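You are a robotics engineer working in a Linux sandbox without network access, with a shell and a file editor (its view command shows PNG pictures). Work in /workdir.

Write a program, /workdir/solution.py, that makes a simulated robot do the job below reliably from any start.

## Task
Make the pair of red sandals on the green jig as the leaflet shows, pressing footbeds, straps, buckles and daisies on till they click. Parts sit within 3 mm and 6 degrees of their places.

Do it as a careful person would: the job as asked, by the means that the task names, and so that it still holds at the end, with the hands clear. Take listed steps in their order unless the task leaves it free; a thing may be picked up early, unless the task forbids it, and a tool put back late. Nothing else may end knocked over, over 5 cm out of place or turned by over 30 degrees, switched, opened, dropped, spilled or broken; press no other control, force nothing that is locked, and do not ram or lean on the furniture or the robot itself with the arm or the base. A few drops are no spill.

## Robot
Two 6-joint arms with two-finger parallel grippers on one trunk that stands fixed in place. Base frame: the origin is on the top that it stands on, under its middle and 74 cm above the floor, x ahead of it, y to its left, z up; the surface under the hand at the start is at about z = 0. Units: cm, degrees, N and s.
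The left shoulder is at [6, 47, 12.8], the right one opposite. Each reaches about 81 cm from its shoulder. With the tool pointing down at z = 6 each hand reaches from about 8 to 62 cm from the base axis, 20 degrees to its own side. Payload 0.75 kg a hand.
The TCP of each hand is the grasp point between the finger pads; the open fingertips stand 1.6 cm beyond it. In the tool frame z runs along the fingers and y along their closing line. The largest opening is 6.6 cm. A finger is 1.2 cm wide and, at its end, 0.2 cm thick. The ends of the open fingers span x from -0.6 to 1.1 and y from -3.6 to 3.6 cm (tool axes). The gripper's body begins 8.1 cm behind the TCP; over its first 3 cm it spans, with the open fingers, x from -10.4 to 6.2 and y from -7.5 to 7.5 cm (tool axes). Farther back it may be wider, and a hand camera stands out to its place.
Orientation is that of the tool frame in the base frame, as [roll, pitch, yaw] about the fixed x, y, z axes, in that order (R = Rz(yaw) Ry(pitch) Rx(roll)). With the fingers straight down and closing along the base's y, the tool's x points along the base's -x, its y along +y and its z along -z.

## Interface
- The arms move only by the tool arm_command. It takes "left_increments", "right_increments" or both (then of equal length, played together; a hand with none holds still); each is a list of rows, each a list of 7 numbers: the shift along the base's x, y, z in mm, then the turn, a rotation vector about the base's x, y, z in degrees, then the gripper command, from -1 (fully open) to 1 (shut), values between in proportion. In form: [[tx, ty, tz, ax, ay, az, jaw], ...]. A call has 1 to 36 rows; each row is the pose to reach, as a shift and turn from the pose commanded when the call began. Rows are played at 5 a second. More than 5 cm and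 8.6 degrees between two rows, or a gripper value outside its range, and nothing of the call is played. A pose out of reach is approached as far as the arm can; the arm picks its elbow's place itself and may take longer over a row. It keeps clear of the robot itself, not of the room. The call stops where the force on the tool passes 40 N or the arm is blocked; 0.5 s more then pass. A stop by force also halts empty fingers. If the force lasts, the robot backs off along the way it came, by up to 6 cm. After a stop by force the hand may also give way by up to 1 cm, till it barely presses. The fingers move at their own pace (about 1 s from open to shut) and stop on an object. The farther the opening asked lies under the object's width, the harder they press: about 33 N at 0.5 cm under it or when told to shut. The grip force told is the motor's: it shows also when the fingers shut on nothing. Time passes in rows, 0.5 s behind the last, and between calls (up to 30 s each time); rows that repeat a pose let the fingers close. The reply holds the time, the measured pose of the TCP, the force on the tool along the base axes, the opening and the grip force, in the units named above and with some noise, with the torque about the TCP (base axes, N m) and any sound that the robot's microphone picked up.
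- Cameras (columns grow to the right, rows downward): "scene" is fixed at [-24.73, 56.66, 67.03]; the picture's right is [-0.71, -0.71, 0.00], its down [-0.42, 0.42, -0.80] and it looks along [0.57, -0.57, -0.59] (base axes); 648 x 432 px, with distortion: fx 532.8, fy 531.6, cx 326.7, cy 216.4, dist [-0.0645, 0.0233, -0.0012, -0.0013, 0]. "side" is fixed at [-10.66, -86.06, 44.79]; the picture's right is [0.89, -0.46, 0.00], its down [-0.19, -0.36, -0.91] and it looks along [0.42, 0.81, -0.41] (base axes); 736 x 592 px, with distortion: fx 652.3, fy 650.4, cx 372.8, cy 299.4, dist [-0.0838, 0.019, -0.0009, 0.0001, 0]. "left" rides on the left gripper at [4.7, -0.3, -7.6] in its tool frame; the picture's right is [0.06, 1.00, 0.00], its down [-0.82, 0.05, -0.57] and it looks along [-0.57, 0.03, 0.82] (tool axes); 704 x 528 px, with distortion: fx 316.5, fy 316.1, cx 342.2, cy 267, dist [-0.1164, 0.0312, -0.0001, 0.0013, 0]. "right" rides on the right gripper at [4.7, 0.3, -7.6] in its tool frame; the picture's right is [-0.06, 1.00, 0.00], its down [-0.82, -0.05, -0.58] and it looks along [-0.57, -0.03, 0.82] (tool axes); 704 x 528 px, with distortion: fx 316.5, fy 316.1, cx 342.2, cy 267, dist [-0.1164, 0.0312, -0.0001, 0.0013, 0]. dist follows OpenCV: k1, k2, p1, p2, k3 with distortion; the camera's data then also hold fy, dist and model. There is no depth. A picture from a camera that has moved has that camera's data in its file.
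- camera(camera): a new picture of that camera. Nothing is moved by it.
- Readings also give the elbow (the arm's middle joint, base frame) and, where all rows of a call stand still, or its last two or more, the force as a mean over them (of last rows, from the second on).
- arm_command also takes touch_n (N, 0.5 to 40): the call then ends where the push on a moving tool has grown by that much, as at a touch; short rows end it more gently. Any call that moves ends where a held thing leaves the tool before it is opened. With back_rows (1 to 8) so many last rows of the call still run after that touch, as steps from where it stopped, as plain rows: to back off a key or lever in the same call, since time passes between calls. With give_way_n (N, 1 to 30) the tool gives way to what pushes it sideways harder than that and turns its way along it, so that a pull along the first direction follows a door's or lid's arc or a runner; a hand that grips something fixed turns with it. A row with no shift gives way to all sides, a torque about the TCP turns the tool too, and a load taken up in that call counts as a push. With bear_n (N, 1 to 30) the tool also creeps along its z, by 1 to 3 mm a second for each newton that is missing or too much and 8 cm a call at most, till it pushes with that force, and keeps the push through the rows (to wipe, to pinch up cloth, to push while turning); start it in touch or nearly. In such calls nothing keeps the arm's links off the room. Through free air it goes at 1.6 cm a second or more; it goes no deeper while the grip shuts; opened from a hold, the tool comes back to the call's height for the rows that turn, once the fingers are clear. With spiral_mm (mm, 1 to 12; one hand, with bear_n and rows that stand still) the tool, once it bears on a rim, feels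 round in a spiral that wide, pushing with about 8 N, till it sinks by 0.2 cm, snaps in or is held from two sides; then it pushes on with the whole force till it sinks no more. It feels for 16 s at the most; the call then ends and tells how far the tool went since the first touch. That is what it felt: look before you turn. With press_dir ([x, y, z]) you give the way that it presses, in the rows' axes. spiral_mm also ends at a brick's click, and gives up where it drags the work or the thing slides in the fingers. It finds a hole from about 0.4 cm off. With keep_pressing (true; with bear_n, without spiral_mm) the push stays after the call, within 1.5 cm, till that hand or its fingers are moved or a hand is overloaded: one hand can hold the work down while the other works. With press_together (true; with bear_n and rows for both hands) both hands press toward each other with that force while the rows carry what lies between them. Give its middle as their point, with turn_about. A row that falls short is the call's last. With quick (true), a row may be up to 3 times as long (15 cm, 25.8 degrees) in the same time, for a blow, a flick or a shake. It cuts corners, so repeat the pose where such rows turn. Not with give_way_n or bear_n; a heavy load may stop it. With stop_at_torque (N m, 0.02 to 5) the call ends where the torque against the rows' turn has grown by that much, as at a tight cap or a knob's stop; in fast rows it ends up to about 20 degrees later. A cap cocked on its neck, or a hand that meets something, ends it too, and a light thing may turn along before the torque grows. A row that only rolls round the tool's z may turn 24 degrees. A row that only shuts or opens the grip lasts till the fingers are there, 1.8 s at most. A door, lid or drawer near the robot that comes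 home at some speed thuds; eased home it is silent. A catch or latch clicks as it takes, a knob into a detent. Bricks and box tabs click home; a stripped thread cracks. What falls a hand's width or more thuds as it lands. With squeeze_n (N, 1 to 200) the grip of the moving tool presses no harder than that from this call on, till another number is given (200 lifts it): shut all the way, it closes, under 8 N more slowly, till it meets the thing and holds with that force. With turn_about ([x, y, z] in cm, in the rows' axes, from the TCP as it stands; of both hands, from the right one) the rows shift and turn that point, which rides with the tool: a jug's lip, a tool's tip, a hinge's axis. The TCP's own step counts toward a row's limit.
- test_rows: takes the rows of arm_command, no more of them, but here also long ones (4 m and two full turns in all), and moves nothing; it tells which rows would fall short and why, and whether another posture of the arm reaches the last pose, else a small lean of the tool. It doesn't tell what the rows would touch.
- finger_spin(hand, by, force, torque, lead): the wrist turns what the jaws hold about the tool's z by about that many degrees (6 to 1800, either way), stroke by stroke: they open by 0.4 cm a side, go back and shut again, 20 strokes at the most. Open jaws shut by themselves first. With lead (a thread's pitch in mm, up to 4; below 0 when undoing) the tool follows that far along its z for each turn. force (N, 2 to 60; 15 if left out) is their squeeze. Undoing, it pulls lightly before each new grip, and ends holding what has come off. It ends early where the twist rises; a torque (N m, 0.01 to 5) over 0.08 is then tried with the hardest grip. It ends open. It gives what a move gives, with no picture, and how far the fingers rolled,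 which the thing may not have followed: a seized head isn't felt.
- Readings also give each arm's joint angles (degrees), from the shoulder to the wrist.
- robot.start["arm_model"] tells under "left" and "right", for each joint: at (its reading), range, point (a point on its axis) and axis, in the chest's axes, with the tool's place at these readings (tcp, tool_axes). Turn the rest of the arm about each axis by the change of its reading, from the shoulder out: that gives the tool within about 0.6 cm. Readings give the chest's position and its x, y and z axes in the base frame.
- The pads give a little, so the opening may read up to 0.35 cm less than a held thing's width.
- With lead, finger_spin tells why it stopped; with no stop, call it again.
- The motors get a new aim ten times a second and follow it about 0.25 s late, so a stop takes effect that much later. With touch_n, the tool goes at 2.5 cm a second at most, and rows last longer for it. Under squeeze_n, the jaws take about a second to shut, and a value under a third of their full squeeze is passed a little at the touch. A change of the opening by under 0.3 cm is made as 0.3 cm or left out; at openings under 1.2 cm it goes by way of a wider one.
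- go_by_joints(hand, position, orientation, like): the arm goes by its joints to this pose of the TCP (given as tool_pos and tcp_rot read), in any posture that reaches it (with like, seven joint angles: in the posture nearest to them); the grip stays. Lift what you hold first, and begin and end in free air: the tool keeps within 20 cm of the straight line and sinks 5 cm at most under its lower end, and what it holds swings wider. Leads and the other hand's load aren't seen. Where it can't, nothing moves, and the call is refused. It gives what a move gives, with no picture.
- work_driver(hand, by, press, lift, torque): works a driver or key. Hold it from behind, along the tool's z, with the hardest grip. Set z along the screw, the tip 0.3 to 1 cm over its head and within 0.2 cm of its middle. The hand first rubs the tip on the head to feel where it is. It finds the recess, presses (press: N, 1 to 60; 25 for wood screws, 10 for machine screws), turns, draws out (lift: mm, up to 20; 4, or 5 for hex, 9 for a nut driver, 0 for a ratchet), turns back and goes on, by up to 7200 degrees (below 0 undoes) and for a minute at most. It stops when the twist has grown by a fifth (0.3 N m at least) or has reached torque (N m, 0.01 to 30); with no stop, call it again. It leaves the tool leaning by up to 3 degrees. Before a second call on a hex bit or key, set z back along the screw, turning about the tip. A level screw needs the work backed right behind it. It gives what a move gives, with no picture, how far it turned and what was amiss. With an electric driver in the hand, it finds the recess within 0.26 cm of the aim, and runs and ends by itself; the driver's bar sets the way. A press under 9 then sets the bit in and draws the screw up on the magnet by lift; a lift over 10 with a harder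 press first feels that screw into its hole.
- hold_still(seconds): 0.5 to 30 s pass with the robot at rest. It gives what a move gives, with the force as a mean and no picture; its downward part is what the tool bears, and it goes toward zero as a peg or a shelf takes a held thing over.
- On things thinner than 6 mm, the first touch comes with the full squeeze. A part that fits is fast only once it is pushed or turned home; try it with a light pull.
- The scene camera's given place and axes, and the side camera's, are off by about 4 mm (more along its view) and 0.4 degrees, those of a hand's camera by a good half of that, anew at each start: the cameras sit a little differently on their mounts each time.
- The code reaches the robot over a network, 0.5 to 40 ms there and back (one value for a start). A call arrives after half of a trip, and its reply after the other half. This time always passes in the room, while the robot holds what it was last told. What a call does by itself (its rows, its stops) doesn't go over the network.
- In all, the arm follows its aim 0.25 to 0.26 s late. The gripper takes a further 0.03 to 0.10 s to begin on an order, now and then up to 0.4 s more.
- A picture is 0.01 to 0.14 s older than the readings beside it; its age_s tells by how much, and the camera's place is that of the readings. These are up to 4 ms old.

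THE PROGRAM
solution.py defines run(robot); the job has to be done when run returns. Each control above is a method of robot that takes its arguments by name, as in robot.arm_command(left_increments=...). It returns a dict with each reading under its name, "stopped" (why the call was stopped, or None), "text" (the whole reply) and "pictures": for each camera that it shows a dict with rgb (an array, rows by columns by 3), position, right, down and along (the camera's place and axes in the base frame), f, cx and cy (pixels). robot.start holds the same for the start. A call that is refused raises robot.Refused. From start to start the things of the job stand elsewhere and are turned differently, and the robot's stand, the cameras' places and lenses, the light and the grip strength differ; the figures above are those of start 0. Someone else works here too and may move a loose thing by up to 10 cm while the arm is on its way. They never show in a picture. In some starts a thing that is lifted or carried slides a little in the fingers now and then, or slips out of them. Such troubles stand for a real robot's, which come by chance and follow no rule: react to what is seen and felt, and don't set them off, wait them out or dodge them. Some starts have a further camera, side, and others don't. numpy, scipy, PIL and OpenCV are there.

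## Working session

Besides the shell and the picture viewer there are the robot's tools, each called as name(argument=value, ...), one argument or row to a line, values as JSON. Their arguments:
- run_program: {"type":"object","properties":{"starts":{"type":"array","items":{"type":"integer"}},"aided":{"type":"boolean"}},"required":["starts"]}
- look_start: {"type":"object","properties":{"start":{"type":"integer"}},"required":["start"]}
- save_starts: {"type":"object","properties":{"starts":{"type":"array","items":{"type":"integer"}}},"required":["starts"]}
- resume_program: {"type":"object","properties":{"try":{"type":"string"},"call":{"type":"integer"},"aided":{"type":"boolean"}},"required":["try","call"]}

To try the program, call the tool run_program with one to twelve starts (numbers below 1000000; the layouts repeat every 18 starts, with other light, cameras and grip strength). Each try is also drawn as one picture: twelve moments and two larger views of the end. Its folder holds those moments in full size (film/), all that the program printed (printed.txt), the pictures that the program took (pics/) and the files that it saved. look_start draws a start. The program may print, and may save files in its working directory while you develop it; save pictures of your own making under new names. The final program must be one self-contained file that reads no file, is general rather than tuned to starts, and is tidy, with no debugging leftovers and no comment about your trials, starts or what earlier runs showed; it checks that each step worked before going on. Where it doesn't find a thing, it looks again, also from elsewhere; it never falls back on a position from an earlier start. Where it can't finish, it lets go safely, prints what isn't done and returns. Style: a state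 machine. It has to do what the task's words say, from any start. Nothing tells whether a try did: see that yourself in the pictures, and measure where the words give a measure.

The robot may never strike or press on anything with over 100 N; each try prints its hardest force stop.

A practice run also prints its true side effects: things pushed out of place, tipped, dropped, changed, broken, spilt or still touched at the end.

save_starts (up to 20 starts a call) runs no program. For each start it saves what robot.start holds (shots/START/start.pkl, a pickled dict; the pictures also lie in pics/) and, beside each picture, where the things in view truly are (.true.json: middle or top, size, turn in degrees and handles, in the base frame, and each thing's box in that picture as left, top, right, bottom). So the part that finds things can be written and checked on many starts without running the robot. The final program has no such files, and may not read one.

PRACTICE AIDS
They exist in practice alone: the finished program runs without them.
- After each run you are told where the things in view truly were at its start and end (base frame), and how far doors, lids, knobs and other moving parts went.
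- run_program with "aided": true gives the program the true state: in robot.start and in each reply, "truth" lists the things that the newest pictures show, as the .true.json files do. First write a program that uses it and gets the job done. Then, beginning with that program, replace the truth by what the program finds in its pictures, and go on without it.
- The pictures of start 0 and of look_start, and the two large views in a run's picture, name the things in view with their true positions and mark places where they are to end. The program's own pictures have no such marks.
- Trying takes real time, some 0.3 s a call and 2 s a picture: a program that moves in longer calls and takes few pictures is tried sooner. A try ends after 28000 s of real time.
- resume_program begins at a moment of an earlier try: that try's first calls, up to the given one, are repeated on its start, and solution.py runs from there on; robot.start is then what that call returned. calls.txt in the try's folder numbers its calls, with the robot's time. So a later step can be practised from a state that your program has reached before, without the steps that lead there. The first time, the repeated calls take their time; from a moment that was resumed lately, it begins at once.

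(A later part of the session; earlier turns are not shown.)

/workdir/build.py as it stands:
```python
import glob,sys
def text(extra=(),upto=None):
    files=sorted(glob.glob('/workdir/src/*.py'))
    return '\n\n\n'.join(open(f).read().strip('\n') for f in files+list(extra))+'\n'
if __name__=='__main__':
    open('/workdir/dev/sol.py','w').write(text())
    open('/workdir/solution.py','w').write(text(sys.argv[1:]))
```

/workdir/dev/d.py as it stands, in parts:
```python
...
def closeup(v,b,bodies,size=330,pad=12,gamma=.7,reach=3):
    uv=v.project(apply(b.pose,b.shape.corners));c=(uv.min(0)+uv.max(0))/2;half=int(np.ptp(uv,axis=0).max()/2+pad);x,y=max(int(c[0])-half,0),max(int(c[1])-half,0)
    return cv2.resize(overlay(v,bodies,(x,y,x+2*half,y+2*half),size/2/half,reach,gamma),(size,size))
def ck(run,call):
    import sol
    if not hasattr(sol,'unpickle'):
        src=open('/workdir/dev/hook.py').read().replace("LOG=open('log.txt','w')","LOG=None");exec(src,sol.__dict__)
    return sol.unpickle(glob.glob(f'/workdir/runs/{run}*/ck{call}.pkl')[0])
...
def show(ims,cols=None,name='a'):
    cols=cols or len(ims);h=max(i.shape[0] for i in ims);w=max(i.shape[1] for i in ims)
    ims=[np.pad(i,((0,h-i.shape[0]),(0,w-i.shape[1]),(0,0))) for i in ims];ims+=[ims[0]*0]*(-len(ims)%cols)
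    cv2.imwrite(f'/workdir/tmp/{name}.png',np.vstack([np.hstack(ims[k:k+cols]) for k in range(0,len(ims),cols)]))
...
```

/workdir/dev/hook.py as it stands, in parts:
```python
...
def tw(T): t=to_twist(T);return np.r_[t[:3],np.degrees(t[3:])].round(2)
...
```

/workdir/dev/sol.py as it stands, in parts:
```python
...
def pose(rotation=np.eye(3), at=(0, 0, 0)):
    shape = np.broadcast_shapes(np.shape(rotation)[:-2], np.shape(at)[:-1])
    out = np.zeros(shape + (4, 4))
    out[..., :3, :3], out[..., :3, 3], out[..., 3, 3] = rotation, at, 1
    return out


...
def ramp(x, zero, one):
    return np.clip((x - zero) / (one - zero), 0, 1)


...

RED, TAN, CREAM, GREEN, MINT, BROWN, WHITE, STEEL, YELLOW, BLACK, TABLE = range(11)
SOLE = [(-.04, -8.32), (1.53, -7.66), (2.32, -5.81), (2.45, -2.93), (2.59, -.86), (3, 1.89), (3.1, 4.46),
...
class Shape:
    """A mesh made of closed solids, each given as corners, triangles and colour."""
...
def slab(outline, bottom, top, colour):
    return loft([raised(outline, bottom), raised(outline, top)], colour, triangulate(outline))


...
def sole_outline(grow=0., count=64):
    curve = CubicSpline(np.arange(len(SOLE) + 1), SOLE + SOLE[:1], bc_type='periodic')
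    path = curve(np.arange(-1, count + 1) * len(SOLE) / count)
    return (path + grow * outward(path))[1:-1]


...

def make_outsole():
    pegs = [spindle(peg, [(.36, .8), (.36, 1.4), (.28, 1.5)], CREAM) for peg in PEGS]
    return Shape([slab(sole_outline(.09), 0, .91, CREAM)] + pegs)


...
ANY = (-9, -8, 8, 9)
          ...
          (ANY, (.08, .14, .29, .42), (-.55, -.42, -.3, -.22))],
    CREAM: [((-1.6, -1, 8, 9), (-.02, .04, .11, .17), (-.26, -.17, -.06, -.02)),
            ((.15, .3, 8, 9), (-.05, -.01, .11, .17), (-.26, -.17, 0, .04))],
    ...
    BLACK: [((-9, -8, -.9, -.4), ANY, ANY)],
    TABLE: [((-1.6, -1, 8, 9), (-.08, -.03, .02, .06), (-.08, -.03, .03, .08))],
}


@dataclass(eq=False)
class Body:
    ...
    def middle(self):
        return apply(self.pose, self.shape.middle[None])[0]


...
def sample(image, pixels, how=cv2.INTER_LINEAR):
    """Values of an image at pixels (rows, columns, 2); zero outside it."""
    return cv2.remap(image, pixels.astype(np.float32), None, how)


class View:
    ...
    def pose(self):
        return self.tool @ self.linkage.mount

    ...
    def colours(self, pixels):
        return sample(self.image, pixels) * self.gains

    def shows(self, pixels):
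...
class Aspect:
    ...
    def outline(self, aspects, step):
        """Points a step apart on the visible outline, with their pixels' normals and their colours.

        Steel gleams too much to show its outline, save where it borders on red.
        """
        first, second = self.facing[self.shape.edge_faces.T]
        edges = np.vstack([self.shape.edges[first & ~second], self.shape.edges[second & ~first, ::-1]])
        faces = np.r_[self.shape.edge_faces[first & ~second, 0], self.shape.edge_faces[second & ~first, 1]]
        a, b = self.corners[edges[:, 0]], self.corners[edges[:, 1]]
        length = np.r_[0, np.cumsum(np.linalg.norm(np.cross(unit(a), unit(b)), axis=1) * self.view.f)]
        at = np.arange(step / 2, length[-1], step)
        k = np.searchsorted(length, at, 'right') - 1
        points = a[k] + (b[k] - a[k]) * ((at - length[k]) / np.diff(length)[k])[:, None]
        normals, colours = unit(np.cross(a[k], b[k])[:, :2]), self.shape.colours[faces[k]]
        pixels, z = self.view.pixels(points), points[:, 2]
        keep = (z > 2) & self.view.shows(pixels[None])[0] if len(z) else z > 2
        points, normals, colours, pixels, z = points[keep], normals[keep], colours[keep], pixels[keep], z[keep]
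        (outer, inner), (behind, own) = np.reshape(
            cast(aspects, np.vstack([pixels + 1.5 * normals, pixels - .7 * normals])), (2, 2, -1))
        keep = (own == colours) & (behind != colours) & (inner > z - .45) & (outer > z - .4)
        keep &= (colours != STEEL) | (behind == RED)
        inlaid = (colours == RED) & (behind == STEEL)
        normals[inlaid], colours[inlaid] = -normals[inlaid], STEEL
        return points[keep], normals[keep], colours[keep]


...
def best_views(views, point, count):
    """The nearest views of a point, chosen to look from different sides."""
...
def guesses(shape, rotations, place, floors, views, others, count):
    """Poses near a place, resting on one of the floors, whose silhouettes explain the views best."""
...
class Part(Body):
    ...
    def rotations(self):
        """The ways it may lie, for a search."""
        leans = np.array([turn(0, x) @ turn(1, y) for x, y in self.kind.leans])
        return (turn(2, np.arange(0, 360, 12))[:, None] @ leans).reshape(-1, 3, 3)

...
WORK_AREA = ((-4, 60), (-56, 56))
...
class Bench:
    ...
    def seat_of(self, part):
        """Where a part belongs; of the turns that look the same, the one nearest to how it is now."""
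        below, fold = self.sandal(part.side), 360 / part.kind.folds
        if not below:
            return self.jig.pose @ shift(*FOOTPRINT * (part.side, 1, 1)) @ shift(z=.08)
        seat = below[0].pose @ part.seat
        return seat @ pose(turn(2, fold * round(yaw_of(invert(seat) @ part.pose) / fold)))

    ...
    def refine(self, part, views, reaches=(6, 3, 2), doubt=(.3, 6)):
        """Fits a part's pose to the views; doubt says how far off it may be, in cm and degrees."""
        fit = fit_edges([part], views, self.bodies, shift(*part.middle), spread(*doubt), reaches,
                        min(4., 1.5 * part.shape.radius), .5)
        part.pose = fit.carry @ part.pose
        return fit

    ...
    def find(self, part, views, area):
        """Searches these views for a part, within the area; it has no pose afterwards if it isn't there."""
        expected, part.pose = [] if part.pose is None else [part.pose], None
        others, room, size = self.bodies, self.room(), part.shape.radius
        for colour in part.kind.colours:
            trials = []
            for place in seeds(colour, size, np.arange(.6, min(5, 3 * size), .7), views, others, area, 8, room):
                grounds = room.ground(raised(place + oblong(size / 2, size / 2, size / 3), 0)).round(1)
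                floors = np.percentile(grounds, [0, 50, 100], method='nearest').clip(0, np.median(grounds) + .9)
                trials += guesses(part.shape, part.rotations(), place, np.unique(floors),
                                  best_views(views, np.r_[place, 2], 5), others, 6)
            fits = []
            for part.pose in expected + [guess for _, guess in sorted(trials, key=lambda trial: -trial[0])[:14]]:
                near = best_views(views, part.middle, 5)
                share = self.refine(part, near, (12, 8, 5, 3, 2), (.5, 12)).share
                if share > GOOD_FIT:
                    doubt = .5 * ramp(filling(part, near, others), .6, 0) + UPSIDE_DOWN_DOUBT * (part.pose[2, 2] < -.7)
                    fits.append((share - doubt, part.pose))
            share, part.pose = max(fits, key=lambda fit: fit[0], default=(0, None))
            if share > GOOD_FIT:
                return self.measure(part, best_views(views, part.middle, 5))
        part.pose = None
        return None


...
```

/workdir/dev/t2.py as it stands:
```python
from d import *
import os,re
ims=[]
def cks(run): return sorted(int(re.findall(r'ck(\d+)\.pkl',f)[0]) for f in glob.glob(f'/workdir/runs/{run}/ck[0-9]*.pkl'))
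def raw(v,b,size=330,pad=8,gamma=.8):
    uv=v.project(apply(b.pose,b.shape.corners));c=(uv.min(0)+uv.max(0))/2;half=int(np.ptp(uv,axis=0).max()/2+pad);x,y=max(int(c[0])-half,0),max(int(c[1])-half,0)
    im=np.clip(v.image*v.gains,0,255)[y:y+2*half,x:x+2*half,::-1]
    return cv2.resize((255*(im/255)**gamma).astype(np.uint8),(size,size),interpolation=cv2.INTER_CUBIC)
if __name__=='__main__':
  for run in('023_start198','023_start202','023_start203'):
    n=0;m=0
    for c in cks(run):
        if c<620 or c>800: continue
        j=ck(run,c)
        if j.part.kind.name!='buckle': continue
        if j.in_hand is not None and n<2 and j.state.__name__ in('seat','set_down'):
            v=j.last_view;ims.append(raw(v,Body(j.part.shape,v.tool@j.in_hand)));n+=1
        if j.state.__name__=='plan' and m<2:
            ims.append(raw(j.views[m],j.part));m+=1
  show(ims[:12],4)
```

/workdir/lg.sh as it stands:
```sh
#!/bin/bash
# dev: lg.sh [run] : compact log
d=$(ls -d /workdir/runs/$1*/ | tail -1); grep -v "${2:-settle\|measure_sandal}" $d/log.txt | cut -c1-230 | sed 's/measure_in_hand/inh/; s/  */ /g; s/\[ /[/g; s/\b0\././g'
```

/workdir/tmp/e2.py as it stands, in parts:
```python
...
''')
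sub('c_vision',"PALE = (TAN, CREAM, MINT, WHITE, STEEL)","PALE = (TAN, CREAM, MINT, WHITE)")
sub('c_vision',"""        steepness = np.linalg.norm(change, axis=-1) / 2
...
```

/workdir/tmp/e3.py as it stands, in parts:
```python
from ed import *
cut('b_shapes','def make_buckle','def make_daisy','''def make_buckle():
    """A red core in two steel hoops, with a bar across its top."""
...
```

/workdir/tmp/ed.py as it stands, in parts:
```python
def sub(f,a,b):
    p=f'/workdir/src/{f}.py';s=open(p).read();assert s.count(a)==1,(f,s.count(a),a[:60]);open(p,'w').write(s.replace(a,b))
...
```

```bash
cd /workdir/dev && cat cfg.json; cat > t6.py <<'E'
from t2 import *
data=[]
for run in sorted(os.listdir('/workdir/runs')):
    if run[:3] not in('023','025'): continue
    files=sorted(glob.glob(f'/workdir/runs/{run}/ck*[0-9].pkl'),key=lambda f:int(re.findall(r'(\d+)\.pkl',f)[0]))
    for f in files:
        c=re.findall(r'ck(\w+)\.pkl',f)[0]
        if int(re.sub(r'\D','',c))>420: break
        j=ck(run,c)
        if j.part and j.part.kind is OUTSOLE: data.append((run,c,j.state.__name__,j.part.name))
        elif j.part: data.append((run,c,j.state.__name__,j.part.name));break
for d in data: print(d[0][-3:],*d[1:],end='; ')
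E
python t6.py
```

```text
{"states": ["examine"], "ck": ["examine", "plan", "carry", "seat", "set_down", "inspect"], "patch": "/workdir/dev/patch1.py", "fails": [], "grid": [[0.2, 0], [0.27, 0], [0.34, 0], [0.41, 0], [0.48, 0], [0.55, 0], [0.62, 0], [0.7, 0], [0.38, 0.1], [0.38, 0.2], [0.38, 0.3], [0.38, -0.1], [0.38, -0.2], [0.38, -0.3]], "poses": [[-90, 15, 0], [-90, 45, 0], [-90, 90, 0]], "looks": [[90, 20], [90, 45], [90, 70]]}198 78 examine left outsole; 198 86 plan left outsole; 198 102 carry left outsole; 198 105 seat left outsole; 198 116 inspect left outsole; 198 123 examine right outsole; 198 131 plan right outsole; 198 141 carry right outsole; 198 144 seat right outsole; 198 156 inspect right outsole; 198 162 examine left footbed; 199 78 examine left outsole; 199 86 plan left outsole; 199 97 carry left outsole; 199 100 seat left outsole; 199 112 inspect left outsole; 199 119 examine right outsole; 199 127 plan right outsole; 199 144 carry right outsole; 199 147 seat right outsole; 199 154 inspect right outsole; 199 160 examine left footbed; 200 78 examine left outsole; 200 86 plan left outsole; 200 99 carry left outsole; 200 102 seat left outsole; 200 114 inspect left outsole; 200 121 examine right outsole; 200 129 plan right outsole; 200 142 carry right outsole; 200 145 seat right outsole; 200 157 inspect right outsole; 200 163 examine left footbed; 201 78 examine left outsole; 201 86 plan left outsole; 201 98 carry left outsole; 201 101 seat left outsole; 201 113 inspect left outsole; 201 120 examine right outsole; 201 128 plan right outsole; 201 144 carry right outsole; 201 147 seat right outsole; 201 159 inspect right outsole; 201 165 examine left footbed; 202 78 examine left outsole; 202 86 plan left outsole; 202 99 carry left outsole; 202 102 seat left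 outsole; 202 114 inspect left outsole; 202 121 examine right outsole; 202 129 plan right outsole; 202 144 carry right outsole; 202 147 seat right outsole; 202 159 inspect right outsole; 202 165 examine left footbed; 203 78 examine left outsole; 203 86 plan left outsole; 203 97 carry left outsole; 203 100 seat left outsole; 203 112 inspect left outsole; 203 119 examine right outsole; 203 127 plan right outsole; 203 143 carry right outsole; 203 146 seat right outsole; 203 158 inspect right outsole; 203 164 examine left footbed; 204 fail154 search left outsole; 204 fail230 search left outsole; 204 268 examine left outsole; 204 274 plan left outsole; 204 288 carry left outsole; 204 291 seat left outsole; 204 303 inspect left outsole; 204 310 examine left outsole; 204 fail310 inspect left outsole; 204 316 plan left outsole; 204 332 carry left outsole; 204 335 seat left outsole; 204 347 inspect left outsole; 204 354 examine left outsole; 204 fail354 inspect left outsole; 204 360 plan left outsole; 204 373 carry left outsole; 204 376 seat left outsole; 204 388 inspect left outsole; 204 395 examine right outsole; 204 403 plan right outsole; 204 415 carry right outsole; 204 418 seat right outsole; 205 78 examine left outsole; 205 86 plan left outsole; 205 99 carry left outsole; 205 102 seat left outsole; 205 114 inspect left outsole; 205 121 examine right outsole; 205 129 plan right outsole; 205 141 carry right outsole; 205 144 seat right outsole; 205 156 inspect right outsole; 205 162 examine left footbed; 206 78 examine left outsole; 206 86 plan left outsole; 206 98 carry left outsole; 206 101 seat left outsole; 206 110 inspect left outsole; 206 117 examine left outsole; 206 fail117 inspect left outsole; 206 123 plan left outsole; 206 139 carry left outsole; 206 142 seat left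 outsole; 206 149 inspect left outsole; 206 fail156 inspect left outsole; 206 156 examine left outsole; 206 162 plan left outsole; 206 175 carry left outsole; 206 178 seat left outsole; 206 190 inspect left outsole; 206 197 examine left outsole; 206 fail197 inspect left outsole; 206 203 plan left outsole; 206 216 carry left outsole; 206 219 seat left outsole; 206 231 inspect left outsole; 206 238 examine left outsole; 206 fail238 inspect left outsole; 206 244 plan left outsole; 206 256 carry left outsole; 206 259 seat left outsole; 206 271 inspect left outsole; 206 278 examine left outsole; 206 fail278 inspect left outsole; 206 284 plan left outsole; 206 297 carry left outsole; 206 300 seat left outsole; 206 311 inspect left outsole; 206 fail318 inspect left outsole; 206 318 examine left outsole; 206 324 plan left outsole; 206 337 carry left outsole; 206 340 seat left outsole; 206 348 inspect left outsole; 206 355 examine left outsole; 206 fail355 inspect left outsole; 206 361 plan left outsole; 206 374 carry left outsole; 206 377 seat left outsole; 206 389 inspect left outsole; 206 fail396 inspect left outsole; 206 396 examine left outsole; 206 402 plan left outsole; 206 417 carry left outsole; 206 420 seat left outsole; 207 78 examine left outsole; 207 86 plan left outsole; 207 99 carry left outsole; 207 102 seat left outsole; 207 113 inspect left outsole; 207 120 examine right outsole; 207 128 plan right outsole; 207 142 carry right outsole; 207 145 seat right outsole; 207 157 inspect right outsole; 207 163 examine left footbed; 208 78 examine left outsole; 208 86 plan left outsole; 208 99 carry left outsole; 208 102 seat left outsole; 208 114 inspect left outsole; 208 121 examine right outsole; 208 129 plan right outsole; 208 143 carry right outsole; 208 146 seat right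 outsole; 208 158 inspect right outsole; 208 164 examine left footbed; 209 78 examine left outsole; 209 86 plan left outsole; 209 99 carry left outsole; 209 102 seat left outsole; 209 114 inspect left outsole; 209 121 examine left outsole; 209 fail121 inspect left outsole; 209 127 plan left outsole; 209 139 carry left outsole; 209 142 seat left outsole; 209 150 inspect left outsole; 209 fail157 inspect left outsole; 209 157 examine left outsole; 209 163 plan left outsole; 209 178 carry left outsole; 209 181 seat left outsole; 209 191 inspect left outsole; 209 198 examine right outsole; 209 206 plan right outsole; 209 219 carry right outsole; 209 222 seat right outsole; 209 230 inspect right outsole; 209 236 examine left footbed; 
```

```bash
cd /workdir/dev && cat > t6.py <<'E'
from t2 import *
ims=[]
for run,c in(('023_start198',123),('023_start200',121),('023_start202',121),('025_start206',117),('025_start209',121),('025_start204',310)):
    j=ck(run,c);p=j.bench.parts[0];p.on_jig=None;p.pose=j.bench.seat_of(p)
    for v in j.recent[-2:]:
        ims.append(raw(v,p,330,4,.7))
show(ims,4)
E
python t6.py
```

```text
(no output)
```

View /workdir/tmp/a.png

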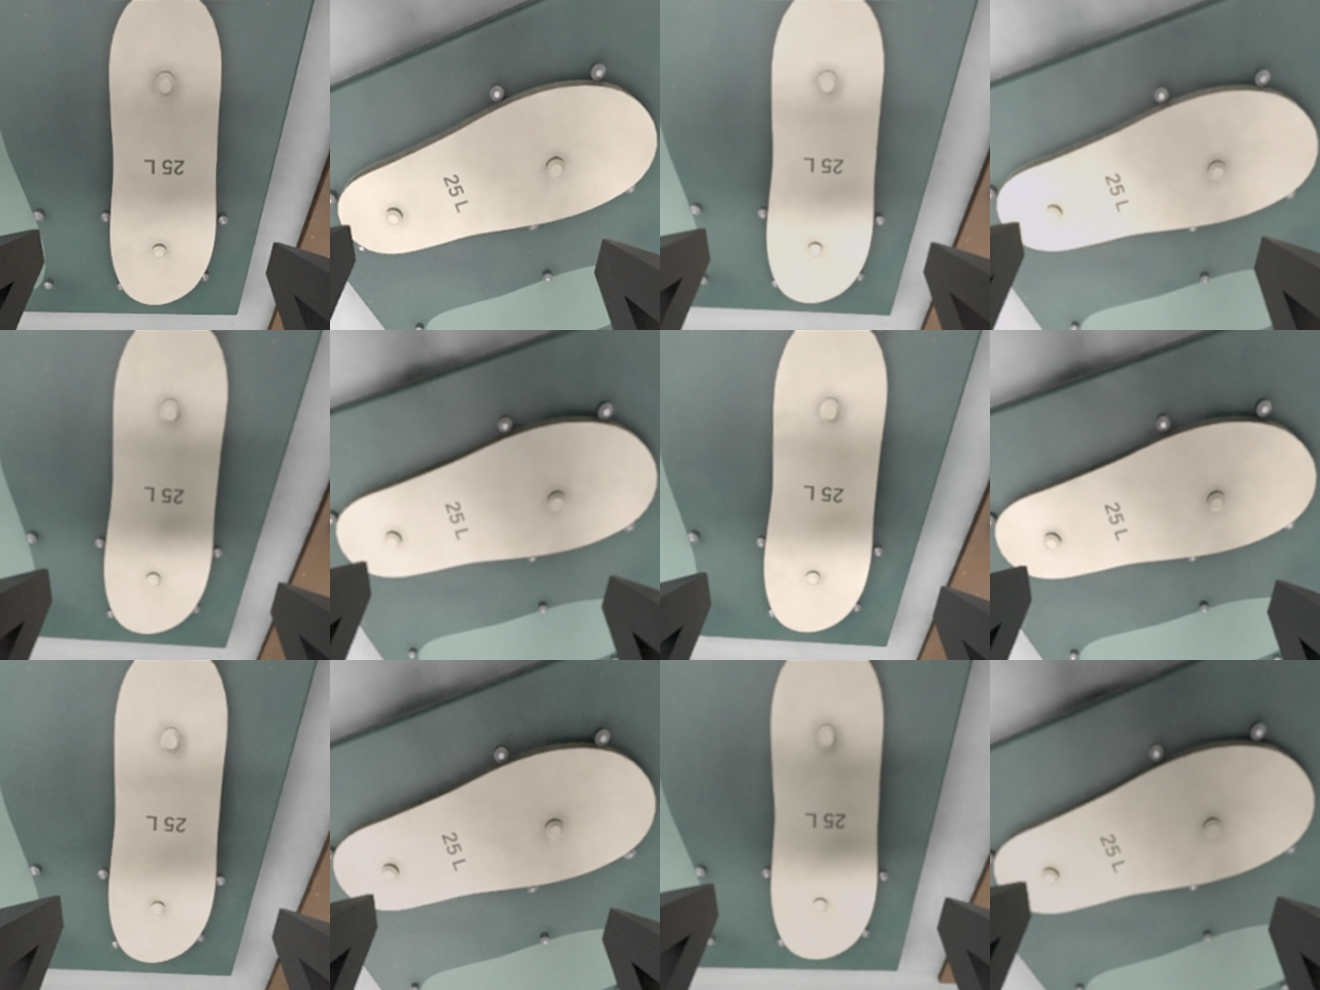

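```bash
cd /workdir/tmp && cat ed.py && cat > e1.py <<'E'
from ed import *
sub('b_shapes',"BLACK, TABLE = range(11)","BLACK, TABLE, SHADE = range(12)")
sub('b_shapes',"""def make_outsole():
    pegs""","""def make_outsole():
    \"\"\"Its wall lies in shade, so what shows is the rim of its top.\"\"\"
    pegs""")
sub('b_shapes',"Shape([slab(sole_outline(.09), 0, .91, CREAM)] + pegs)","Shape([slab(sole_outline(.09), 0, .87, SHADE), slab(sole_outline(.09), .87, .91, CREAM)] + pegs)")
sub('c_vision',"""    TABLE: [((-1.6, -1, 8, 9), (-.08, -.03, .02, .06), (-.08, -.03, .03, .08))],
}""","""    TABLE: [((-1.6, -1, 8, 9), (-.08, -.03, .02, .06), (-.08, -.03, .03, .08))],
    SHADE: [(ANY, ANY, ANY)],
}
BLOWN_TINT = (1.07, 1, .93)  # pixels too bright for the camera have lost their colour; they count as cream or white""")
sub('c_vision',"""        return sample(self.image, pixels) * self.gains
""","""        rgb = sample(self.image, pixels)
        blown = ramp(rgb[..., :2].min(-1, keepdims=True), 244, 253)
        return rgb * self.gains * (1 - blown) + blown * 255 * self.gains.max() * BLOWN_TINT
""")
sub('c_vision',"""        keep &= (colours != STEEL) | (behind == RED)""","""        keep &= (colours != SHADE) & ((colours != STEEL) | (behind == RED))""")
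sub('i_bench',"""                trials += guesses(part.shape, part.rotations(), place, np.unique(floors),
                                  best_views(views, np.r_[place, 2], 5), others, 6)
""","""                ranked = guesses(part.shape, part.rotations(), place, np.unique(floors),
                                 best_views(views, np.r_[place, 2], 5), others, 6)
                trials += [(score * .8 ** rank, guess) for rank, (score, guess) in enumerate(ranked)
                           if abs(Body(part.shape, guess).middle[1]) < WORK_AREA[1][1]]
""")
E
python e1.py; cd ..; grep -n "def ramp" -A4 src/a_geometry.py; python build.py dev/hook.py; cd dev; cat > t7.py <<'E'
from t2 import *
import sol
def after_inspect(kinds):
    for run in sorted(os.listdir('/workdir/runs')):
        if run[:3] not in sys.argv[1].split(','): continue
        prev=None;n=0
        for c in cks(run):
            if c>int(sys.argv[3]): break
            j=ck(run,c)
            if prev and j.state.__name__=='examine':
                p=[p for p in j.bench.parts if p.name==prev][0];yield run,c,j,p;n+=1
                if n>2: break
            prev=j.part.name if j.state.__name__=='inspect' and j.part.kind.name in kinds else None
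if __name__=='__main__':
  for run,c,j,p in after_inspect(sys.argv[2].split(',')):
    b=j.bench
    if p.kind is OUTSOLE: p.on_jig=None
    seat=p.pose=b.seat_of(p);f=b.refine(p,j.recent[-2:])
    print(run[-3:],c,p.name[0],f'{f.share:.2f}',tw(invert(seat)@p.pose))
E
python t7.py 023,025 outsole 420
```

```text
def sub(f,a,b):
    p=f'/workdir/src/{f}.py';s=open(p).read();assert s.count(a)==1,(f,s.count(a),a[:60]);open(p,'w').write(s.replace(a,b))
def cut(f,a,z,b):
    "replace from a up to (not including) z"
    p=f'/workdir/src/{f}.py';s=open(p).read();assert s.count(a)==1,(f,s.count(a),a[:60]);i=s.index(a);j=s.index(z,i+len(a)) if z else len(s)
    open(p,'w').write(s[:i]+b+s[j:])
93:def ramp(x, zero, one):
94-    return np.clip((x - zero) / (one - zero), 0, 1)
95-
96-
97-def spread(shift_cm, turn_degrees):
198 123 l 0.00 [-0.  0.  0.  0.  0.  0.]
198 162 r 0.00 [0. 0. 0. 0. 0. 0.]
199 119 l 0.00 [-0.  0.  0.  0.  0. -0.]
199 160 r 0.00 [ 0. -0.  0.  0.  0.  0.]
200 121 l 0.04 [-0.06 -0.04 -0.04 -1.2   0.3  -0.53]
200 163 r 0.10 [-0.05  0.01 -0.19 -0.69 -0.77 -0.22]
201 120 l 0.08 [-0.04 -0.01 -0.12  0.86  1.81  1.53]
201 165 r 0.03 [ 0.03  0.04 -0.04  1.79 -2.1   0.19]
202 121 l 0.01 [-0.02  0.07 -0.04  1.8   0.21 -0.31]
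202 165 r 0.00 [0. 0. 0. 0. 0. 0.]
203 119 l 0.12 [-0.03 -0.04 -0.18 -0.69  0.13 -1.05]
203 164 r 0.09 [-0.06 -0.01 -0.13 -2.06 -3.41 -0.99]
204 310 l 0.03 [ 0.1  -0.04 -0.04 -2.09  0.02  0.52]
204 354 l 0.08 [ 0.01  0.01 -0.08 -1.52  0.23  1.42]
204 395 l 0.03 [ 0.1  -0.04  0.02 -1.13 -0.1   1.47]
205 121 l 0.00 [ 0.  0.  0.  0.  0. -0.]
205 162 r 0.00 [ 0.  0.  0.  0.  0. -0.]
206 117 l 0.03 [ 0.03  0.01 -0.03  0.64  0.05 -2.42]
206 156 l 0.00 [0. 0. 0. 0. 0. 0.]
206 197 l 0.00 [0. 0. 0. 0. 0. 0.]
207 120 l 0.08 [ 0.    0.03 -0.09  0.25 -0.58  0.31]
207 163 r 0.00 [-0.  0.  0.  0.  0. -0.]
208 121 l 0.07 [-0.04  0.04 -0.09  1.06  3.62  2.46]
208 164 r 0.00 [ 0.  0.  0.  0.  0. -0.]
209 121 l 0.04 [-0.15 -0.06 -0.12 -1.39  1.15 -1.55]
209 157 l 0.02 [-0.08 -0.   -0.03 -1.09  0.56  1.61]
209 198 l 0.03 [-0.09 -0.06 -0.05 -2.04 -0.19  0.18]
```

```bash
cd /workdir/tmp && cat > e1.py <<'E'
from ed import *
sub('c_vision',"rgb = sample(self.image, pixels)\n","rgb = sample(self.image, pixels).astype(np.float32)\n")
sub('c_vision',"BLOWN_TINT = (1.07, 1, .93)  # pixels too bright for the camera have lost their colour; they count as cream or white","BLOWN = np.float32((273, 255, 237))  # pixels too bright for the camera have lost their colour; they count as cream")
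sub('c_vision',"blown * 255 * self.gains.max() * BLOWN_TINT","blown * BLOWN * self.gains.max()")
E
python e1.py; cd ..;python build.py dev/hook.py; cd dev; python t7.py 023,025 outsole 420
```

```text
198 123 l 0.98 [ 0.03  0.06  0.06 -0.09  0.18  0.29]
198 162 r 0.96 [ 0.07 -0.16  0.04  0.37 -0.06 -0.02]
199 119 l 0.98 [-0.11 -0.05  0.04  0.13  0.1   0.16]
199 160 r 0.92 [-0.06 -0.07 -0.13  0.8   5.35 -0.46]
200 121 l 0.98 [ 0.04  0.05  0.08 -0.02  0.18  0.3 ]
200 163 r 0.90 [-0.07 -0.1  -0.14  0.8   5.59 -0.6 ]
201 120 l 0.97 [ 0.03 -0.04  0.1   0.1   0.    0.23]
201 165 r 0.98 [ 0.11 -0.17  0.13  0.04 -0.06  0.12]
202 121 l 0.98 [-0.02 -0.01  0.14 -0.15  0.14  0.32]
202 165 r 0.97 [-0.08 -0.04  0.07  0.34  0.02 -0.55]
203 119 l 0.98 [ 0.01 -0.02 -0.05  0.09  0.35 -0.18]
203 164 r 0.98 [-0.05 -0.04  0.11  0.2  -0.02 -0.61]
204 310 l 0.98 [-0.03 -0.1   0.11 -0.05  0.29 -0.  ]
204 354 l 0.98 [-0.04 -0.05  0.12 -0.01  0.08 -0.11]
204 395 l 0.97 [ 0.02  0.06  0.19 -0.27  0.27  0.29]
205 121 l 0.97 [ 0.02 -0.08  0.16 -0.04  0.37 -0.02]
205 162 r 0.95 [ 0.07 -0.1  -0.02  0.37 -0.18 -0.29]
206 117 l 0.97 [ 0.02 -0.05  0.08  0.12  0.2   0.03]
206 156 l 0.98 [-0.11 -0.1   0.09  0.08  0.28  0.08]
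206 197 l 0.97 [ 0.06 -0.06 -0.04  0.23  0.11  0.1 ]
207 120 l 0.97 [0.07 0.06 0.03 0.09 0.26 0.63]
207 163 r 0.88 [-0.07 -0.07 -0.1   0.53  5.87 -0.67]
208 121 l 0.97 [0.06 0.01 0.08 0.19 0.3  0.37]
208 164 r 0.97 [ 0.09 -0.14  0.15  0.15 -0.36 -0.42]
209 121 l 0.98 [-0.08 -0.09  0.11  0.04  0.36  0.  ]
209 157 l 0.98 [-0.05  0.03  0.03 -0.04  0.26  0.08]
209 198 l 0.98 [ 0.08  0.    0.05 -0.09  0.18  0.2 ]
```

```bash
cd /workdir/dev && cat > t6.py <<'E'
from t2 import *
ims=[]
for run,c in(('023_start199',160),('025_start207',163)):
    j=ck(run,c);b=j.bench;p=b.parts[1];p.on_jig=None;p.pose=b.seat_of(p)
    for v in j.recent[-2:]:
        ims.append(closeup(v,p,b.bodies,560,4,.7,6))
show(ims,2)
E
python t6.py
```

```text
(no output)
```

View /workdir/tmp/a.png

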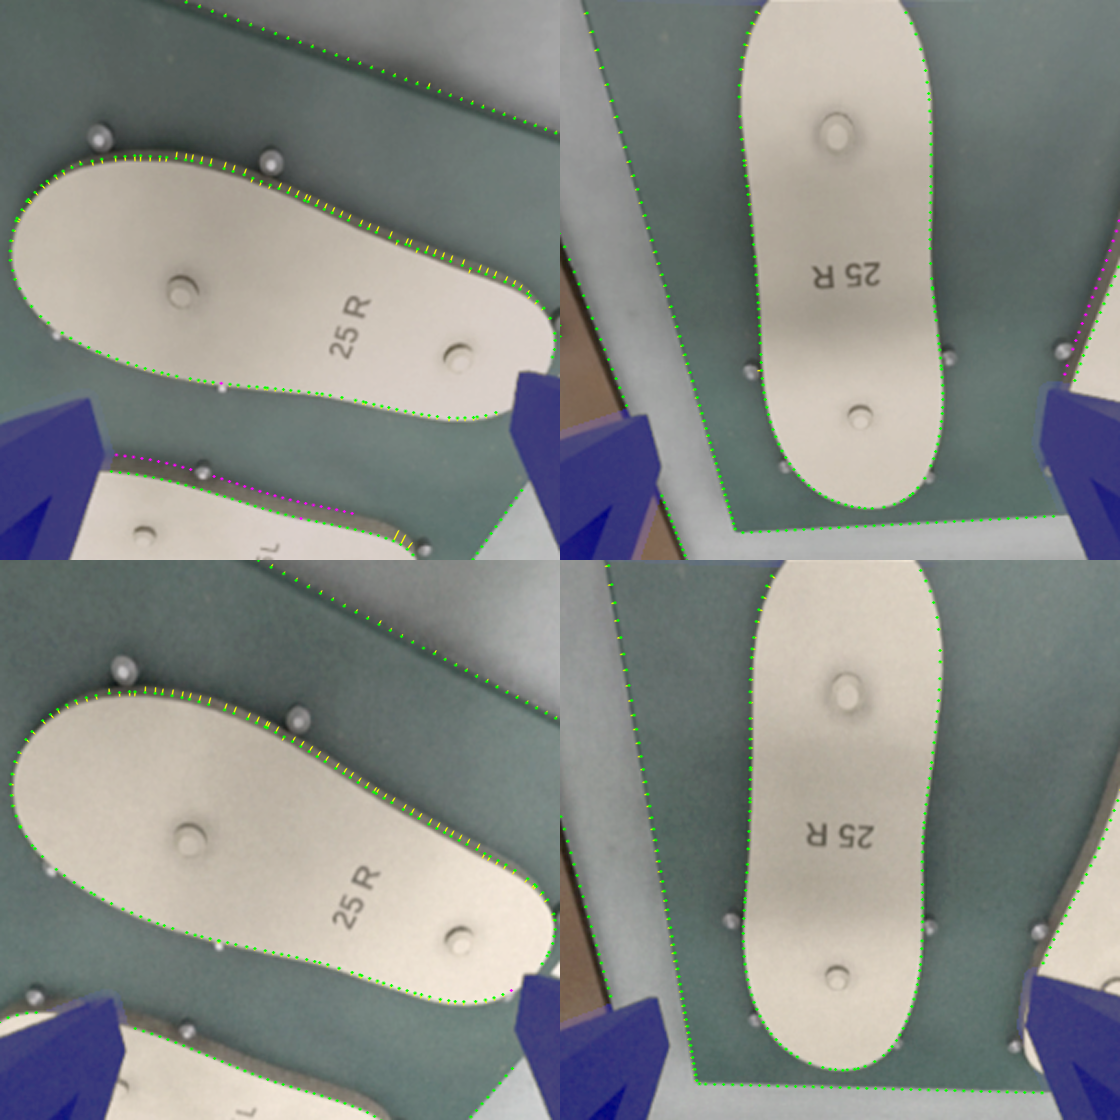

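```bash
cd /workdir/tmp && cat > e1.py <<'E'
from ed import *
sub('c_vision',"CREAM: [((-1.6, -1, 8, 9)","CREAM: [((-1.1, -.5, 8, 9)")
E
python e1.py; cd ..;python build.py dev/hook.py; cd dev; python t7.py 023,025 outsole 420 | awk '{print $1,$3,$4}' | tr '\n' ';'; python t7.py 023,025 outsole 420 | grep ' r '; python t7.py 023,025 footbed 420
```

```text
198 l 0.98;198 r 0.96;199 l 0.98;199 r 0.98;200 l 0.98;200 r 0.98;201 l 0.97;201 r 0.98;202 l 0.98;202 r 0.97;203 l 0.98;203 r 0.98;204 l 0.98;204 l 0.98;204 l 0.97;205 l 0.97;205 r 0.95;206 l 0.97;206 l 0.98;206 l 0.97;207 l 0.97;207 r 0.97;208 l 0.97;208 r 0.97;209 l 0.98;209 l 0.98;209 l 0.98;198 162 r 0.96 [ 0.07 -0.16  0.04  0.37 -0.06 -0.02]
199 160 r 0.98 [-0.03 -0.05  0.16 -0.01  0.05 -0.18]
200 163 r 0.98 [-0.03 -0.08  0.12  0.18 -0.03 -0.22]
201 165 r 0.98 [ 0.11 -0.17  0.13  0.04 -0.07  0.12]
202 165 r 0.97 [-0.08 -0.04  0.07  0.34  0.04 -0.55]
203 164 r 0.98 [-0.05 -0.04  0.11  0.2  -0.02 -0.61]
205 162 r 0.95 [ 0.07 -0.1  -0.02  0.36 -0.17 -0.29]
207 163 r 0.97 [-0.02 -0.06  0.17  0.07 -0.08 -0.35]
208 164 r 0.97 [ 0.09 -0.14  0.15  0.15 -0.37 -0.42]
198 211 l 0.81 [-0.01  0.02  0.07 -0.31 -0.16 -0.01]
198 259 r 0.76 [ 0.03 -0.03  0.09  0.41 -0.68 -0.2 ]
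199 209 l 0.82 [-0.02 -0.    0.08 -0.03  0.55  0.02]
199 259 r 0.77 [ 0.02  0.02  0.   -0.13 -1.38  0.05]
200 215 l 0.72 [-0.02  0.01  0.05 -0.24  1.09 -0.2 ]
200 266 r 0.77 [ 0.02  0.01  0.04 -0.04 -0.86  0.02]
201 214 l 0.76 [-0.03  0.01  0.06 -0.23  1.46 -0.03]
201 268 r 0.80 [ 0.03 -0.    0.08  0.03 -0.42 -0.11]
202 219 l 0.70 [-0.01  0.    0.02 -0.13  0.88 -0.07]
202 270 r 0.77 [ 0.02 -0.01  0.11 -0.04  0.03 -0.13]
203 213 l 0.75 [-0.03  0.    0.06 -0.19  1.68 -0.16]
203 271 r 0.83 [ 0.    0.01  0.06 -0.09  0.34 -0.16]
205 218 l 0.71 [-0.01 -0.02  0.08  0.01  0.57  0.09]
205 336 r 0.73 [ 0.03 -0.03  0.11 -0.33  0.97 -0.23]
207 211 l 0.79 [-0.02  0.02 -0.   -0.25  1.37 -0.2 ]
207 260 r 0.77 [ 0.01  0.    0.07 -0.14  0.68 -0.12]
208 214 l 0.67 [-0.02  0.01  0.03 -0.1   1.18 -0.06]
208 262 r 0.79 [ 0.03 -0.01  0.08 -0.29 -0.79  0.09]
209 280 l 0.71 [-0.01  0.    0.02 -0.12  0.74 -0.14]
209 334 r 0.84 [ 0.02  0.    0.07 -0.31 -0.22  0.02]
```

```bash
cd /workdir/tmp && cat > e1.py <<'E'
from ed import *
sub('b_shapes',"slab(sole_outline(.09), 0, .87, SHADE), slab(sole_outline(.09), .87, .91, CREAM)","slab(sole_outline(.09), 0, .95, SHADE), slab(sole_outline(.09), .95, .99, CREAM)")
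sub('b_shapes',"[(.36, .8), (.36, 1.4)","[(.36, .97), (.36, 1.4)")
E
python e1.py; cd ..;python build.py dev/hook.py; ./lg.sh 025_start205 | sed -n '24,200p' | cut -c1-170
```

```text
 push [-.02 -. .12] 2:9/.11
 push [-.09 .09 .18] 4:9/.16 7:13/.16 10:15/.13 13:20/.12 16:23/.04 [-.12 .13] SNAP
 inspect .72 [-.05 -.09 .08 -.01 .64 -.07] sandal [-. -.09 -.17] true [35.7, 5.5, 3.7] y-90.0 t0 me [35.74 5.32 3.66] y-90 t0
[218] examine right footbed
 examine .91 f0.92 true [40.2, -28.7, 2.4] y-90.0 t0 me [40.17 -29.01 2.31] y-90 t0
 choose_step right w5.46 tilt 0>0 True
!! [236] pick right footbed: Setback it is not properly between the fingers
[242] examine right footbed
 examine .66 f0.93 true [10.4, -19.3, .9] y-90.0 t0 me [10.4 -19.4 .72] y-91 t0
 choose_step right w5.46 tilt 0>0 True
!! [259] pick right footbed: Setback it is not properly between the fingers
[265] examine right footbed
 examine .65 f0.91 true [10.3, -18.5, .9] y-91.0 t0 me [10.29 -18.62 .74] y-91 t0
 choose_step right w5.46 tilt 23>23 True
!! [287] pick right footbed: Setback it is not properly between the fingers
[293] examine right footbed
 examine .70 f0.94 true [9.8, -18.6, .9] y-90.0 t0 me [9.65 -18.7 .69] y-90 t0
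 choose_step right w5.46 tilt 23>23 True
 measure_load .34/.50 [. -.11 -.15 1.78 .1 -1.87] o4.56
 measure_load .50/.55 [-.03 -.13 -.22 1.77 .88 -1.92] o4.56
 measure_load .46/.59 [-.02 -.08 -.15 1.57 .43 -2.12] o5.05
 push [.1 .1 .27] 2:7/.21
 push [.12 -.07 .14] 4:7/-.23 7:15/-.29 10:20/-.32 13:21/-.38 [-.2 -.2] SNAP
 inspect .73 [.04 .04 .11 -.34 .95 .11] sandal [.08 -.02 .05] true [35.7, -5.5, 3.7] y-90.0 t0 me [35.77 -5.75 3.66] y-90 t0
[336] examine left heel strap
 examine .89 f0.95 true [26.2, 17.7, 3.1] y-89.0 t0 me [26.26 17.57 3.09] y-89 t0
 choose_step left w5.2 tilt 0>0 True
 measure_load .96 [.13 -.01 .03 -.42 -.52 -.47] o5.05
 measure_load .96 [.11 . .03 -.32 -.29 -.42] o5.05
 measure_load .96 [.12 -. .03 -.38 -.45 -.46] o5.05
 push [.01 -.02 .16] 4:11/.11 7:15/.10 10:19/.09 13:19/.08 16:21/-.01 [.07 .04] SNAP
 inspect .89 [-.04 -.02 . -.36 .12 -.24] sandal [-.01 -.07 -.64] true [29.5, 5.5, 5.7] y-90.0 t0 me [29.58 5.42 5.74] y-91 t0
[383] examine right heel strap
 examine .88 f0.92 true [23.3, -16.7, 2.7] y66.0 t11 me [23.29 -16.91 2.63] y66 t11
 choose_step right w5.2 tilt 11>0 True
 measure_load .90 [.05 -.3 .16 .23 2.4 .3 ] o5.02
 measure_load .96 [.07 -.3 .16 .24 2.25 .23] o5.02
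 measure_load .96 [.07 -.3 .16 .31 2.23 .26] o5.02
 push [.05 .03 .17] 4:7/.14 7:11/.12 10:16/.06 13:19/-.00 [.06 -.01] SNAP
 inspect .86 [.02 -.03 -.01 -.49 -. .21] sandal [.15 -.04 .28] true [29.6, -5.6, 5.7] y-90.0 t0 me [29.56 -5.8 5.74] y-90 t0
[430] examine left instep strap
 examine .85 f0.96 true [25.9, 24.7, 1.9] y53.0 t90 me [26.04 24.62 1.9 ] y53 t90
 choose_step left w5.4 tilt 30>60 [30. 24. .8]
 measure_load .85 [-.06 -.01 .06 -.31 -.98 .23] o5.33
 measure_load .78 [-.04 -. .05 -.17 -.11 .63] o5.33
[461] examine left instep strap
 examine .87 f0.95 true [29.8, 24.0, 3.4] y-39.0 t0 me [29.92 23.9 3.5 ] y-40 t0
 choose_step left w5.4 tilt 0>0 True
 measure_load .87 [.1 . -.21 -.35 -1.55 -.14] o5.33
 measure_load .70 [.08 .01 -.18 .34 -.93 .13] o5.33
 measure_load .69 [.05 .01 -.13 .45 -.58 -.12] o5.33
 push [-.02 .08 .15] 4:12/.11 7:14/.11 10:14/.10 13:19/.09 16:22/.01 [-.01 .1 ] SNAP
 inspect .86 [-.13 -.08 -.06 -.62 -.25 -.45] sandal [-.13 -.11 -.76] true [35.1, 5.6, 6.1] y-91.0 t0 me [35.17 5.54 6.13] y-91 t0
[504] examine right instep strap
 examine .78 f0.95 true [26.5, -27.5, 3.4] y-90.0 t0 me [26.38 -27.72 3.47] y-90 t0
 choose_step right w5.4 tilt 0>0 True
 measure_load .83 [-. -.27 -.17 1.05 -1.61 -.01] o5.24
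 measure_load .72 [-. -.28 -.18 .94 -1.37 -.02] o5.24
 measure_load .79 [-.02 -.31 -.14 .03 -.78 -.36] o5.24
 push [. -.02 .21] 4:8/.16 7:11/.14 10:17/.13 13:18/-.01 [.01 -.01] SNAP
 inspect .81 [.02 -.08 -.07 -.84 .28 .2 ] sandal [.17 -.09 .31] true [35.2, -5.6, 6.1] y-90.0 t0 me [35.14 -5.9 6.14] y-90 t0
[547] examine left toe strap
 examine .74 f0.91 true [22.3, 34.3, 1.5] y172.0 t80 me [22.51 34.25 1.52] y172 t84
 choose_step left w6.4 tilt 15>8 [11.89 18.63 .8 ]
 measure_load .75 [.04 -.05 -. -1.7 -1.18 -1.66] o6.26
 measure_load .78 [.03 -.04 . -1.54 -.82 -1.42] o6.26
[576] examine left toe strap
 examine .72 f0.82 true [13.9, 19.0, .8] y100.0 t90 me [14.02 19.02 .79] y100 t90
 choose_step left w6.4 tilt 45>45 [30. 33. .8]
 measure_load .78 [.12 -.01 -.16 -1.14 -2.43 -.8 ] o6.26
 measure_load .88 [.11 .02 -.09 .36 -.14 .14] o6.26
[609] examine left toe strap
 examine .83 f0.95 true [29.8, 33.1, 2.9] y-20.0 t0 me [30.03 33.04 3. ] y-20 t0
 choose_step left w1.6 tilt 0>0 True
 measure_load .87 [-.01 -.02 -.02 .56 .71 -.28] o1.43
 measure_load .86 [.02 -.03 -.06 -.05 .24 -.26] o1.43
 measure_load .85 [.03 -.03 -.06 .32 -.16 -.23] o1.43
 push [-. -.05 .37] 4:6/.08 7:14/.06 10:15/.06 13:18/.05 16:23/-.06 [-. .] SNAP
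 >> 647 pop
!! [648] seat left toe strap: Setback it has popped off again
[648] examine left toe strap
 examine .88 f0.94 true [39.2, 5.4, 5.6] y-91.0 t0 me [39.26 5.29 5.56] y-91 t0
 choose_step left w1.6 tilt 0>0 True
 MOVED 670 left child outsole [35.7, 5.4, 2.6] [35.7, 5.6, 3.1]
 MOVED 670 heel strap [29.6, -5.6, 5.7] [29.5, 5.7, 6.2]
 holds_fast True
[673] examine right toe strap
 examine .77 f0.81 true [16.8, -32.3, .8] y76.0 t90 me [16.72 -32.53 .77] y75 t90
 choose_step right w6.4 tilt 45>45 [30. -33. .8]
!! [692] pick right toe strap: Setback it is not properly between the fingers
 >> 693 stopped in row 8 (right hand): the held thing left the tool; the commanded pose is now the measured one 
!! [693] recover right toe strap: Blocked stopped in row 8 (right hand): the held thing left the tool; the commanded pose is now the measured 
[708] examine right toe strap
 examine .94 f0.91 true [13.9, -32.1, .8] y-13.0 t90 me [13.77 -32.14 .75] y-14 t90
 choose_step right w6.4 tilt 30>60 [14. -19. .]
!! [723] pick right toe strap: Setback the fingers do not get round it
[723] examine right toe strap
 examine .93 f0.90 true [13.8, -32.2, .8] y-13.0 t90 me [13.72 -32.31 .69] y-14 t90
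 choose_step right w6.4 tilt 38>52 [14. -19. .]
!! [738] pick right toe strap: Setback the fingers do not get round it
[738] examine right toe strap
 examine .93 f0.90 true [13.8, -32.7, .8] y-11.0 t90 me [13.66 -32.8 .75] y-12 t90
 choose_step right w6.4 tilt 30>60 [14. -19. .]
!! [753] pick right toe strap: Setback the fingers do not get round it
[753] examine right toe strap
 examine .93 f0.91 true [13.8, -32.8, .8] y-11.0 t90 me [13.63 -32.88 .71] y-12 t90
 choose_step right w6.4 tilt 38>52 [14. -19. .]
!! [769] pick right toe strap: Setback it is not properly between the fingers
[782] examine right toe strap
 examine .89 f0.90 true [14.3, -36.2, .8] y-59.0 t90 me [14.19 -36.31 .73] y-59 t90
 choose_step right w6.4 tilt 30>60 [14. -19. .]
 >> 798 stopped in row 3 (right hand): the held thing left the tool; the commanded pose is now the measured one 
!! [798] pick right toe strap: Blocked stopped in row 3 (right hand): the held thing left the tool; the commanded pose is now the measured 
[812] examine right toe strap
 examine .88 f0.90 true [13.6, -36.8, .8] y-49.0 t90 me [13.42 -36.96 .73] y-49 t90
 choose_step right w6.4 tilt 37>52 [14. -19. .]
 >> 829 stopped in row 3 (right hand): the held thing left the tool; the commanded pose is now the measured one 
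!! [829] pick right toe strap: Blocked stopped in row 3 (right hand): the held thing left the tool; the commanded pose is now the measured 
[843] examine right toe strap
!! [848] examine right toe strap: Blocked out of reach
[850] examine right toe strap
!! [855] examine right toe strap: Blocked out of reach
[857] examine right toe strap
!! [862] examine right toe strap: Blocked out of reach
[864] examine right toe strap
!! [869] examine right toe strap: Blocked out of reach
[871] examine right toe strap
!! [876] examine right toe strap: Blocked out of reach
end 881 1347.0 cpu 201 MB 469 missing ['right toe strap', 'left buckle', 'right buckle', 'left daisy', 'right daisy']
```

```bash
cd /workdir; grep -h -A3 "examine .* footbed" runs/02[35]*/log.txt | grep -o "o[0-9.]*$" | tr '\n' ' '; echo; grep -h -A3 "examine .* outsole" runs/02[35]*/log.txt | grep -o "o[0-9.]*$" | tr '\n' ' '; echo; ls runs/025_start205 | grep -v ck; sed -n '680,694p' runs/025_start205/calls.txt | cut -c1-250; ls runs/025_start205/pics | head -5;  ls runs/025_start205/pics | wc -l
```

```text
o4.92 o4.96 o4.96 o4.96 o4.98 o4.95 o4.95 o4.95 o4.94 o4.98 o4.98 o4.93 o4.96 o4.56 o4.93 o4.9 o4.99 o4.93 o4.99 o4.91 
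o5.58 o5.6 o5.57 o5.57 o5.55 o5.52 o5.55 o5.55 o5.54 o5.54 o5.54 o5.54 o5.57 o5.59 o5.52 o5.52 o5.55 o5.55 o5.53 o5.52 o5.54 o5.55 o5.52 o5.55 o5.54 o5.54 o5.52 o5.53 o5.5 o5.54 o5.57 o5.58 o5.56 o5.54 o5.58 o5.58 o5.5 o5.54 o5.54 
calls.txt
film
film.png
log.txt
pics
printed.txt
solution.py
680 1015.0 s arm_command
681 1015.0 s camera
682 1019.8 s test_rows
683 1019.8 s test_rows
684 1019.9 s test_rows
685 1025.2 s arm_command
686 1028.0 s arm_command
687 1028.0 s camera
688 1029.9 s arm_command
689 1032.0 s arm_command
690 1033.2 s arm_command
691 1035.1 s arm_command
692 1037.4 s arm_command
693 1039.4 s arm_command
694 1041.5 s arm_command
000_left.json
000_left.png
000_right.json
000_right.png
000_scene.json
340
```

```bash
cd /workdir/dev && cat > t6.py <<'E'
from t2 import *
ims=[]
for run,c in(('025_start205','fail692'),('025_start205','fail723'),('025_start205','fail769')):
    j=ck(run,c);b=j.bench;p=j.part;h=j.hand;print(h.opening,h.joints,h.lag,j.step.grasp.width,tw(invert(p.pose@j.step.grasp.tool)@h.tool), (p.pose@j.step.grasp.tool)[:3].round(2).tolist())
    for v in j.recent[-2:]:
        ims.append(closeup(v,p,b.bodies,440,60,.7,6))
show(ims[::2]+ims[1::2],3)
E
python t6.py; ls ../runs/025_start205/ckf*
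```

```text
5.98 [  22.49    2.34  134.16   28.46   82.46 -155.56] [ 0.04  0.04 -0.03 -0.03  0.03  0.08] 6.4 [-3.08  0.02 -3.14 -0.02  0.06  0.3 ] [[0.68, -0.25, -0.68, 16.92], [-0.18, -0.97, 0.18, -32.6], [-0.71, -0.0, -0.71, 2.08]]
6.6 [ 67.12   3.05 127.56  -1.1   77.7   -6.97] [-0.03  0.08 -0.08 -0.03  0.06  0.1 ] 6.4 [-1.92  0.07 -4.02  0.04 -0.11  0.14] [[-0.22, -0.97, -0.12, 13.85], [-0.84, 0.25, -0.48, -31.87], [0.5, -0.0, -0.87, 1.96]]
0.0 [ 67.71  -0.68 131.38  -3.3   85.    -8.71] [-0.05 -0.    0.07 -0.03 -0.03 -0.05] 6.4 [ 2.74  0.02 -3.6   0.06 -0.01  0.04] [[-0.16, -0.98, -0.12, 13.68], [-0.78, 0.2, -0.59, -32.44], [0.61, -0.0, -0.8, 1.84]]
../runs/025_start205/ckfail236.pkl
../runs/025_start205/ckfail259.pkl
../runs/025_start205/ckfail287.pkl
../runs/025_start205/ckfail648.pkl
../runs/025_start205/ckfail692.pkl
../runs/025_start205/ckfail693.pkl
../runs/025_start205/ckfail723.pkl
../runs/025_start205/ckfail738.pkl
../runs/025_start205/ckfail753.pkl
../runs/025_start205/ckfail769.pkl
../runs/025_start205/ckfail798.pkl
../runs/025_start205/ckfail829.pkl
../runs/025_start205/ckfail848.pkl
../runs/025_start205/ckfail855.pkl
../runs/025_start205/ckfail862.pkl
../runs/025_start205/ckfail869.pkl
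../runs/025_start205/ckfail876.pkl
```

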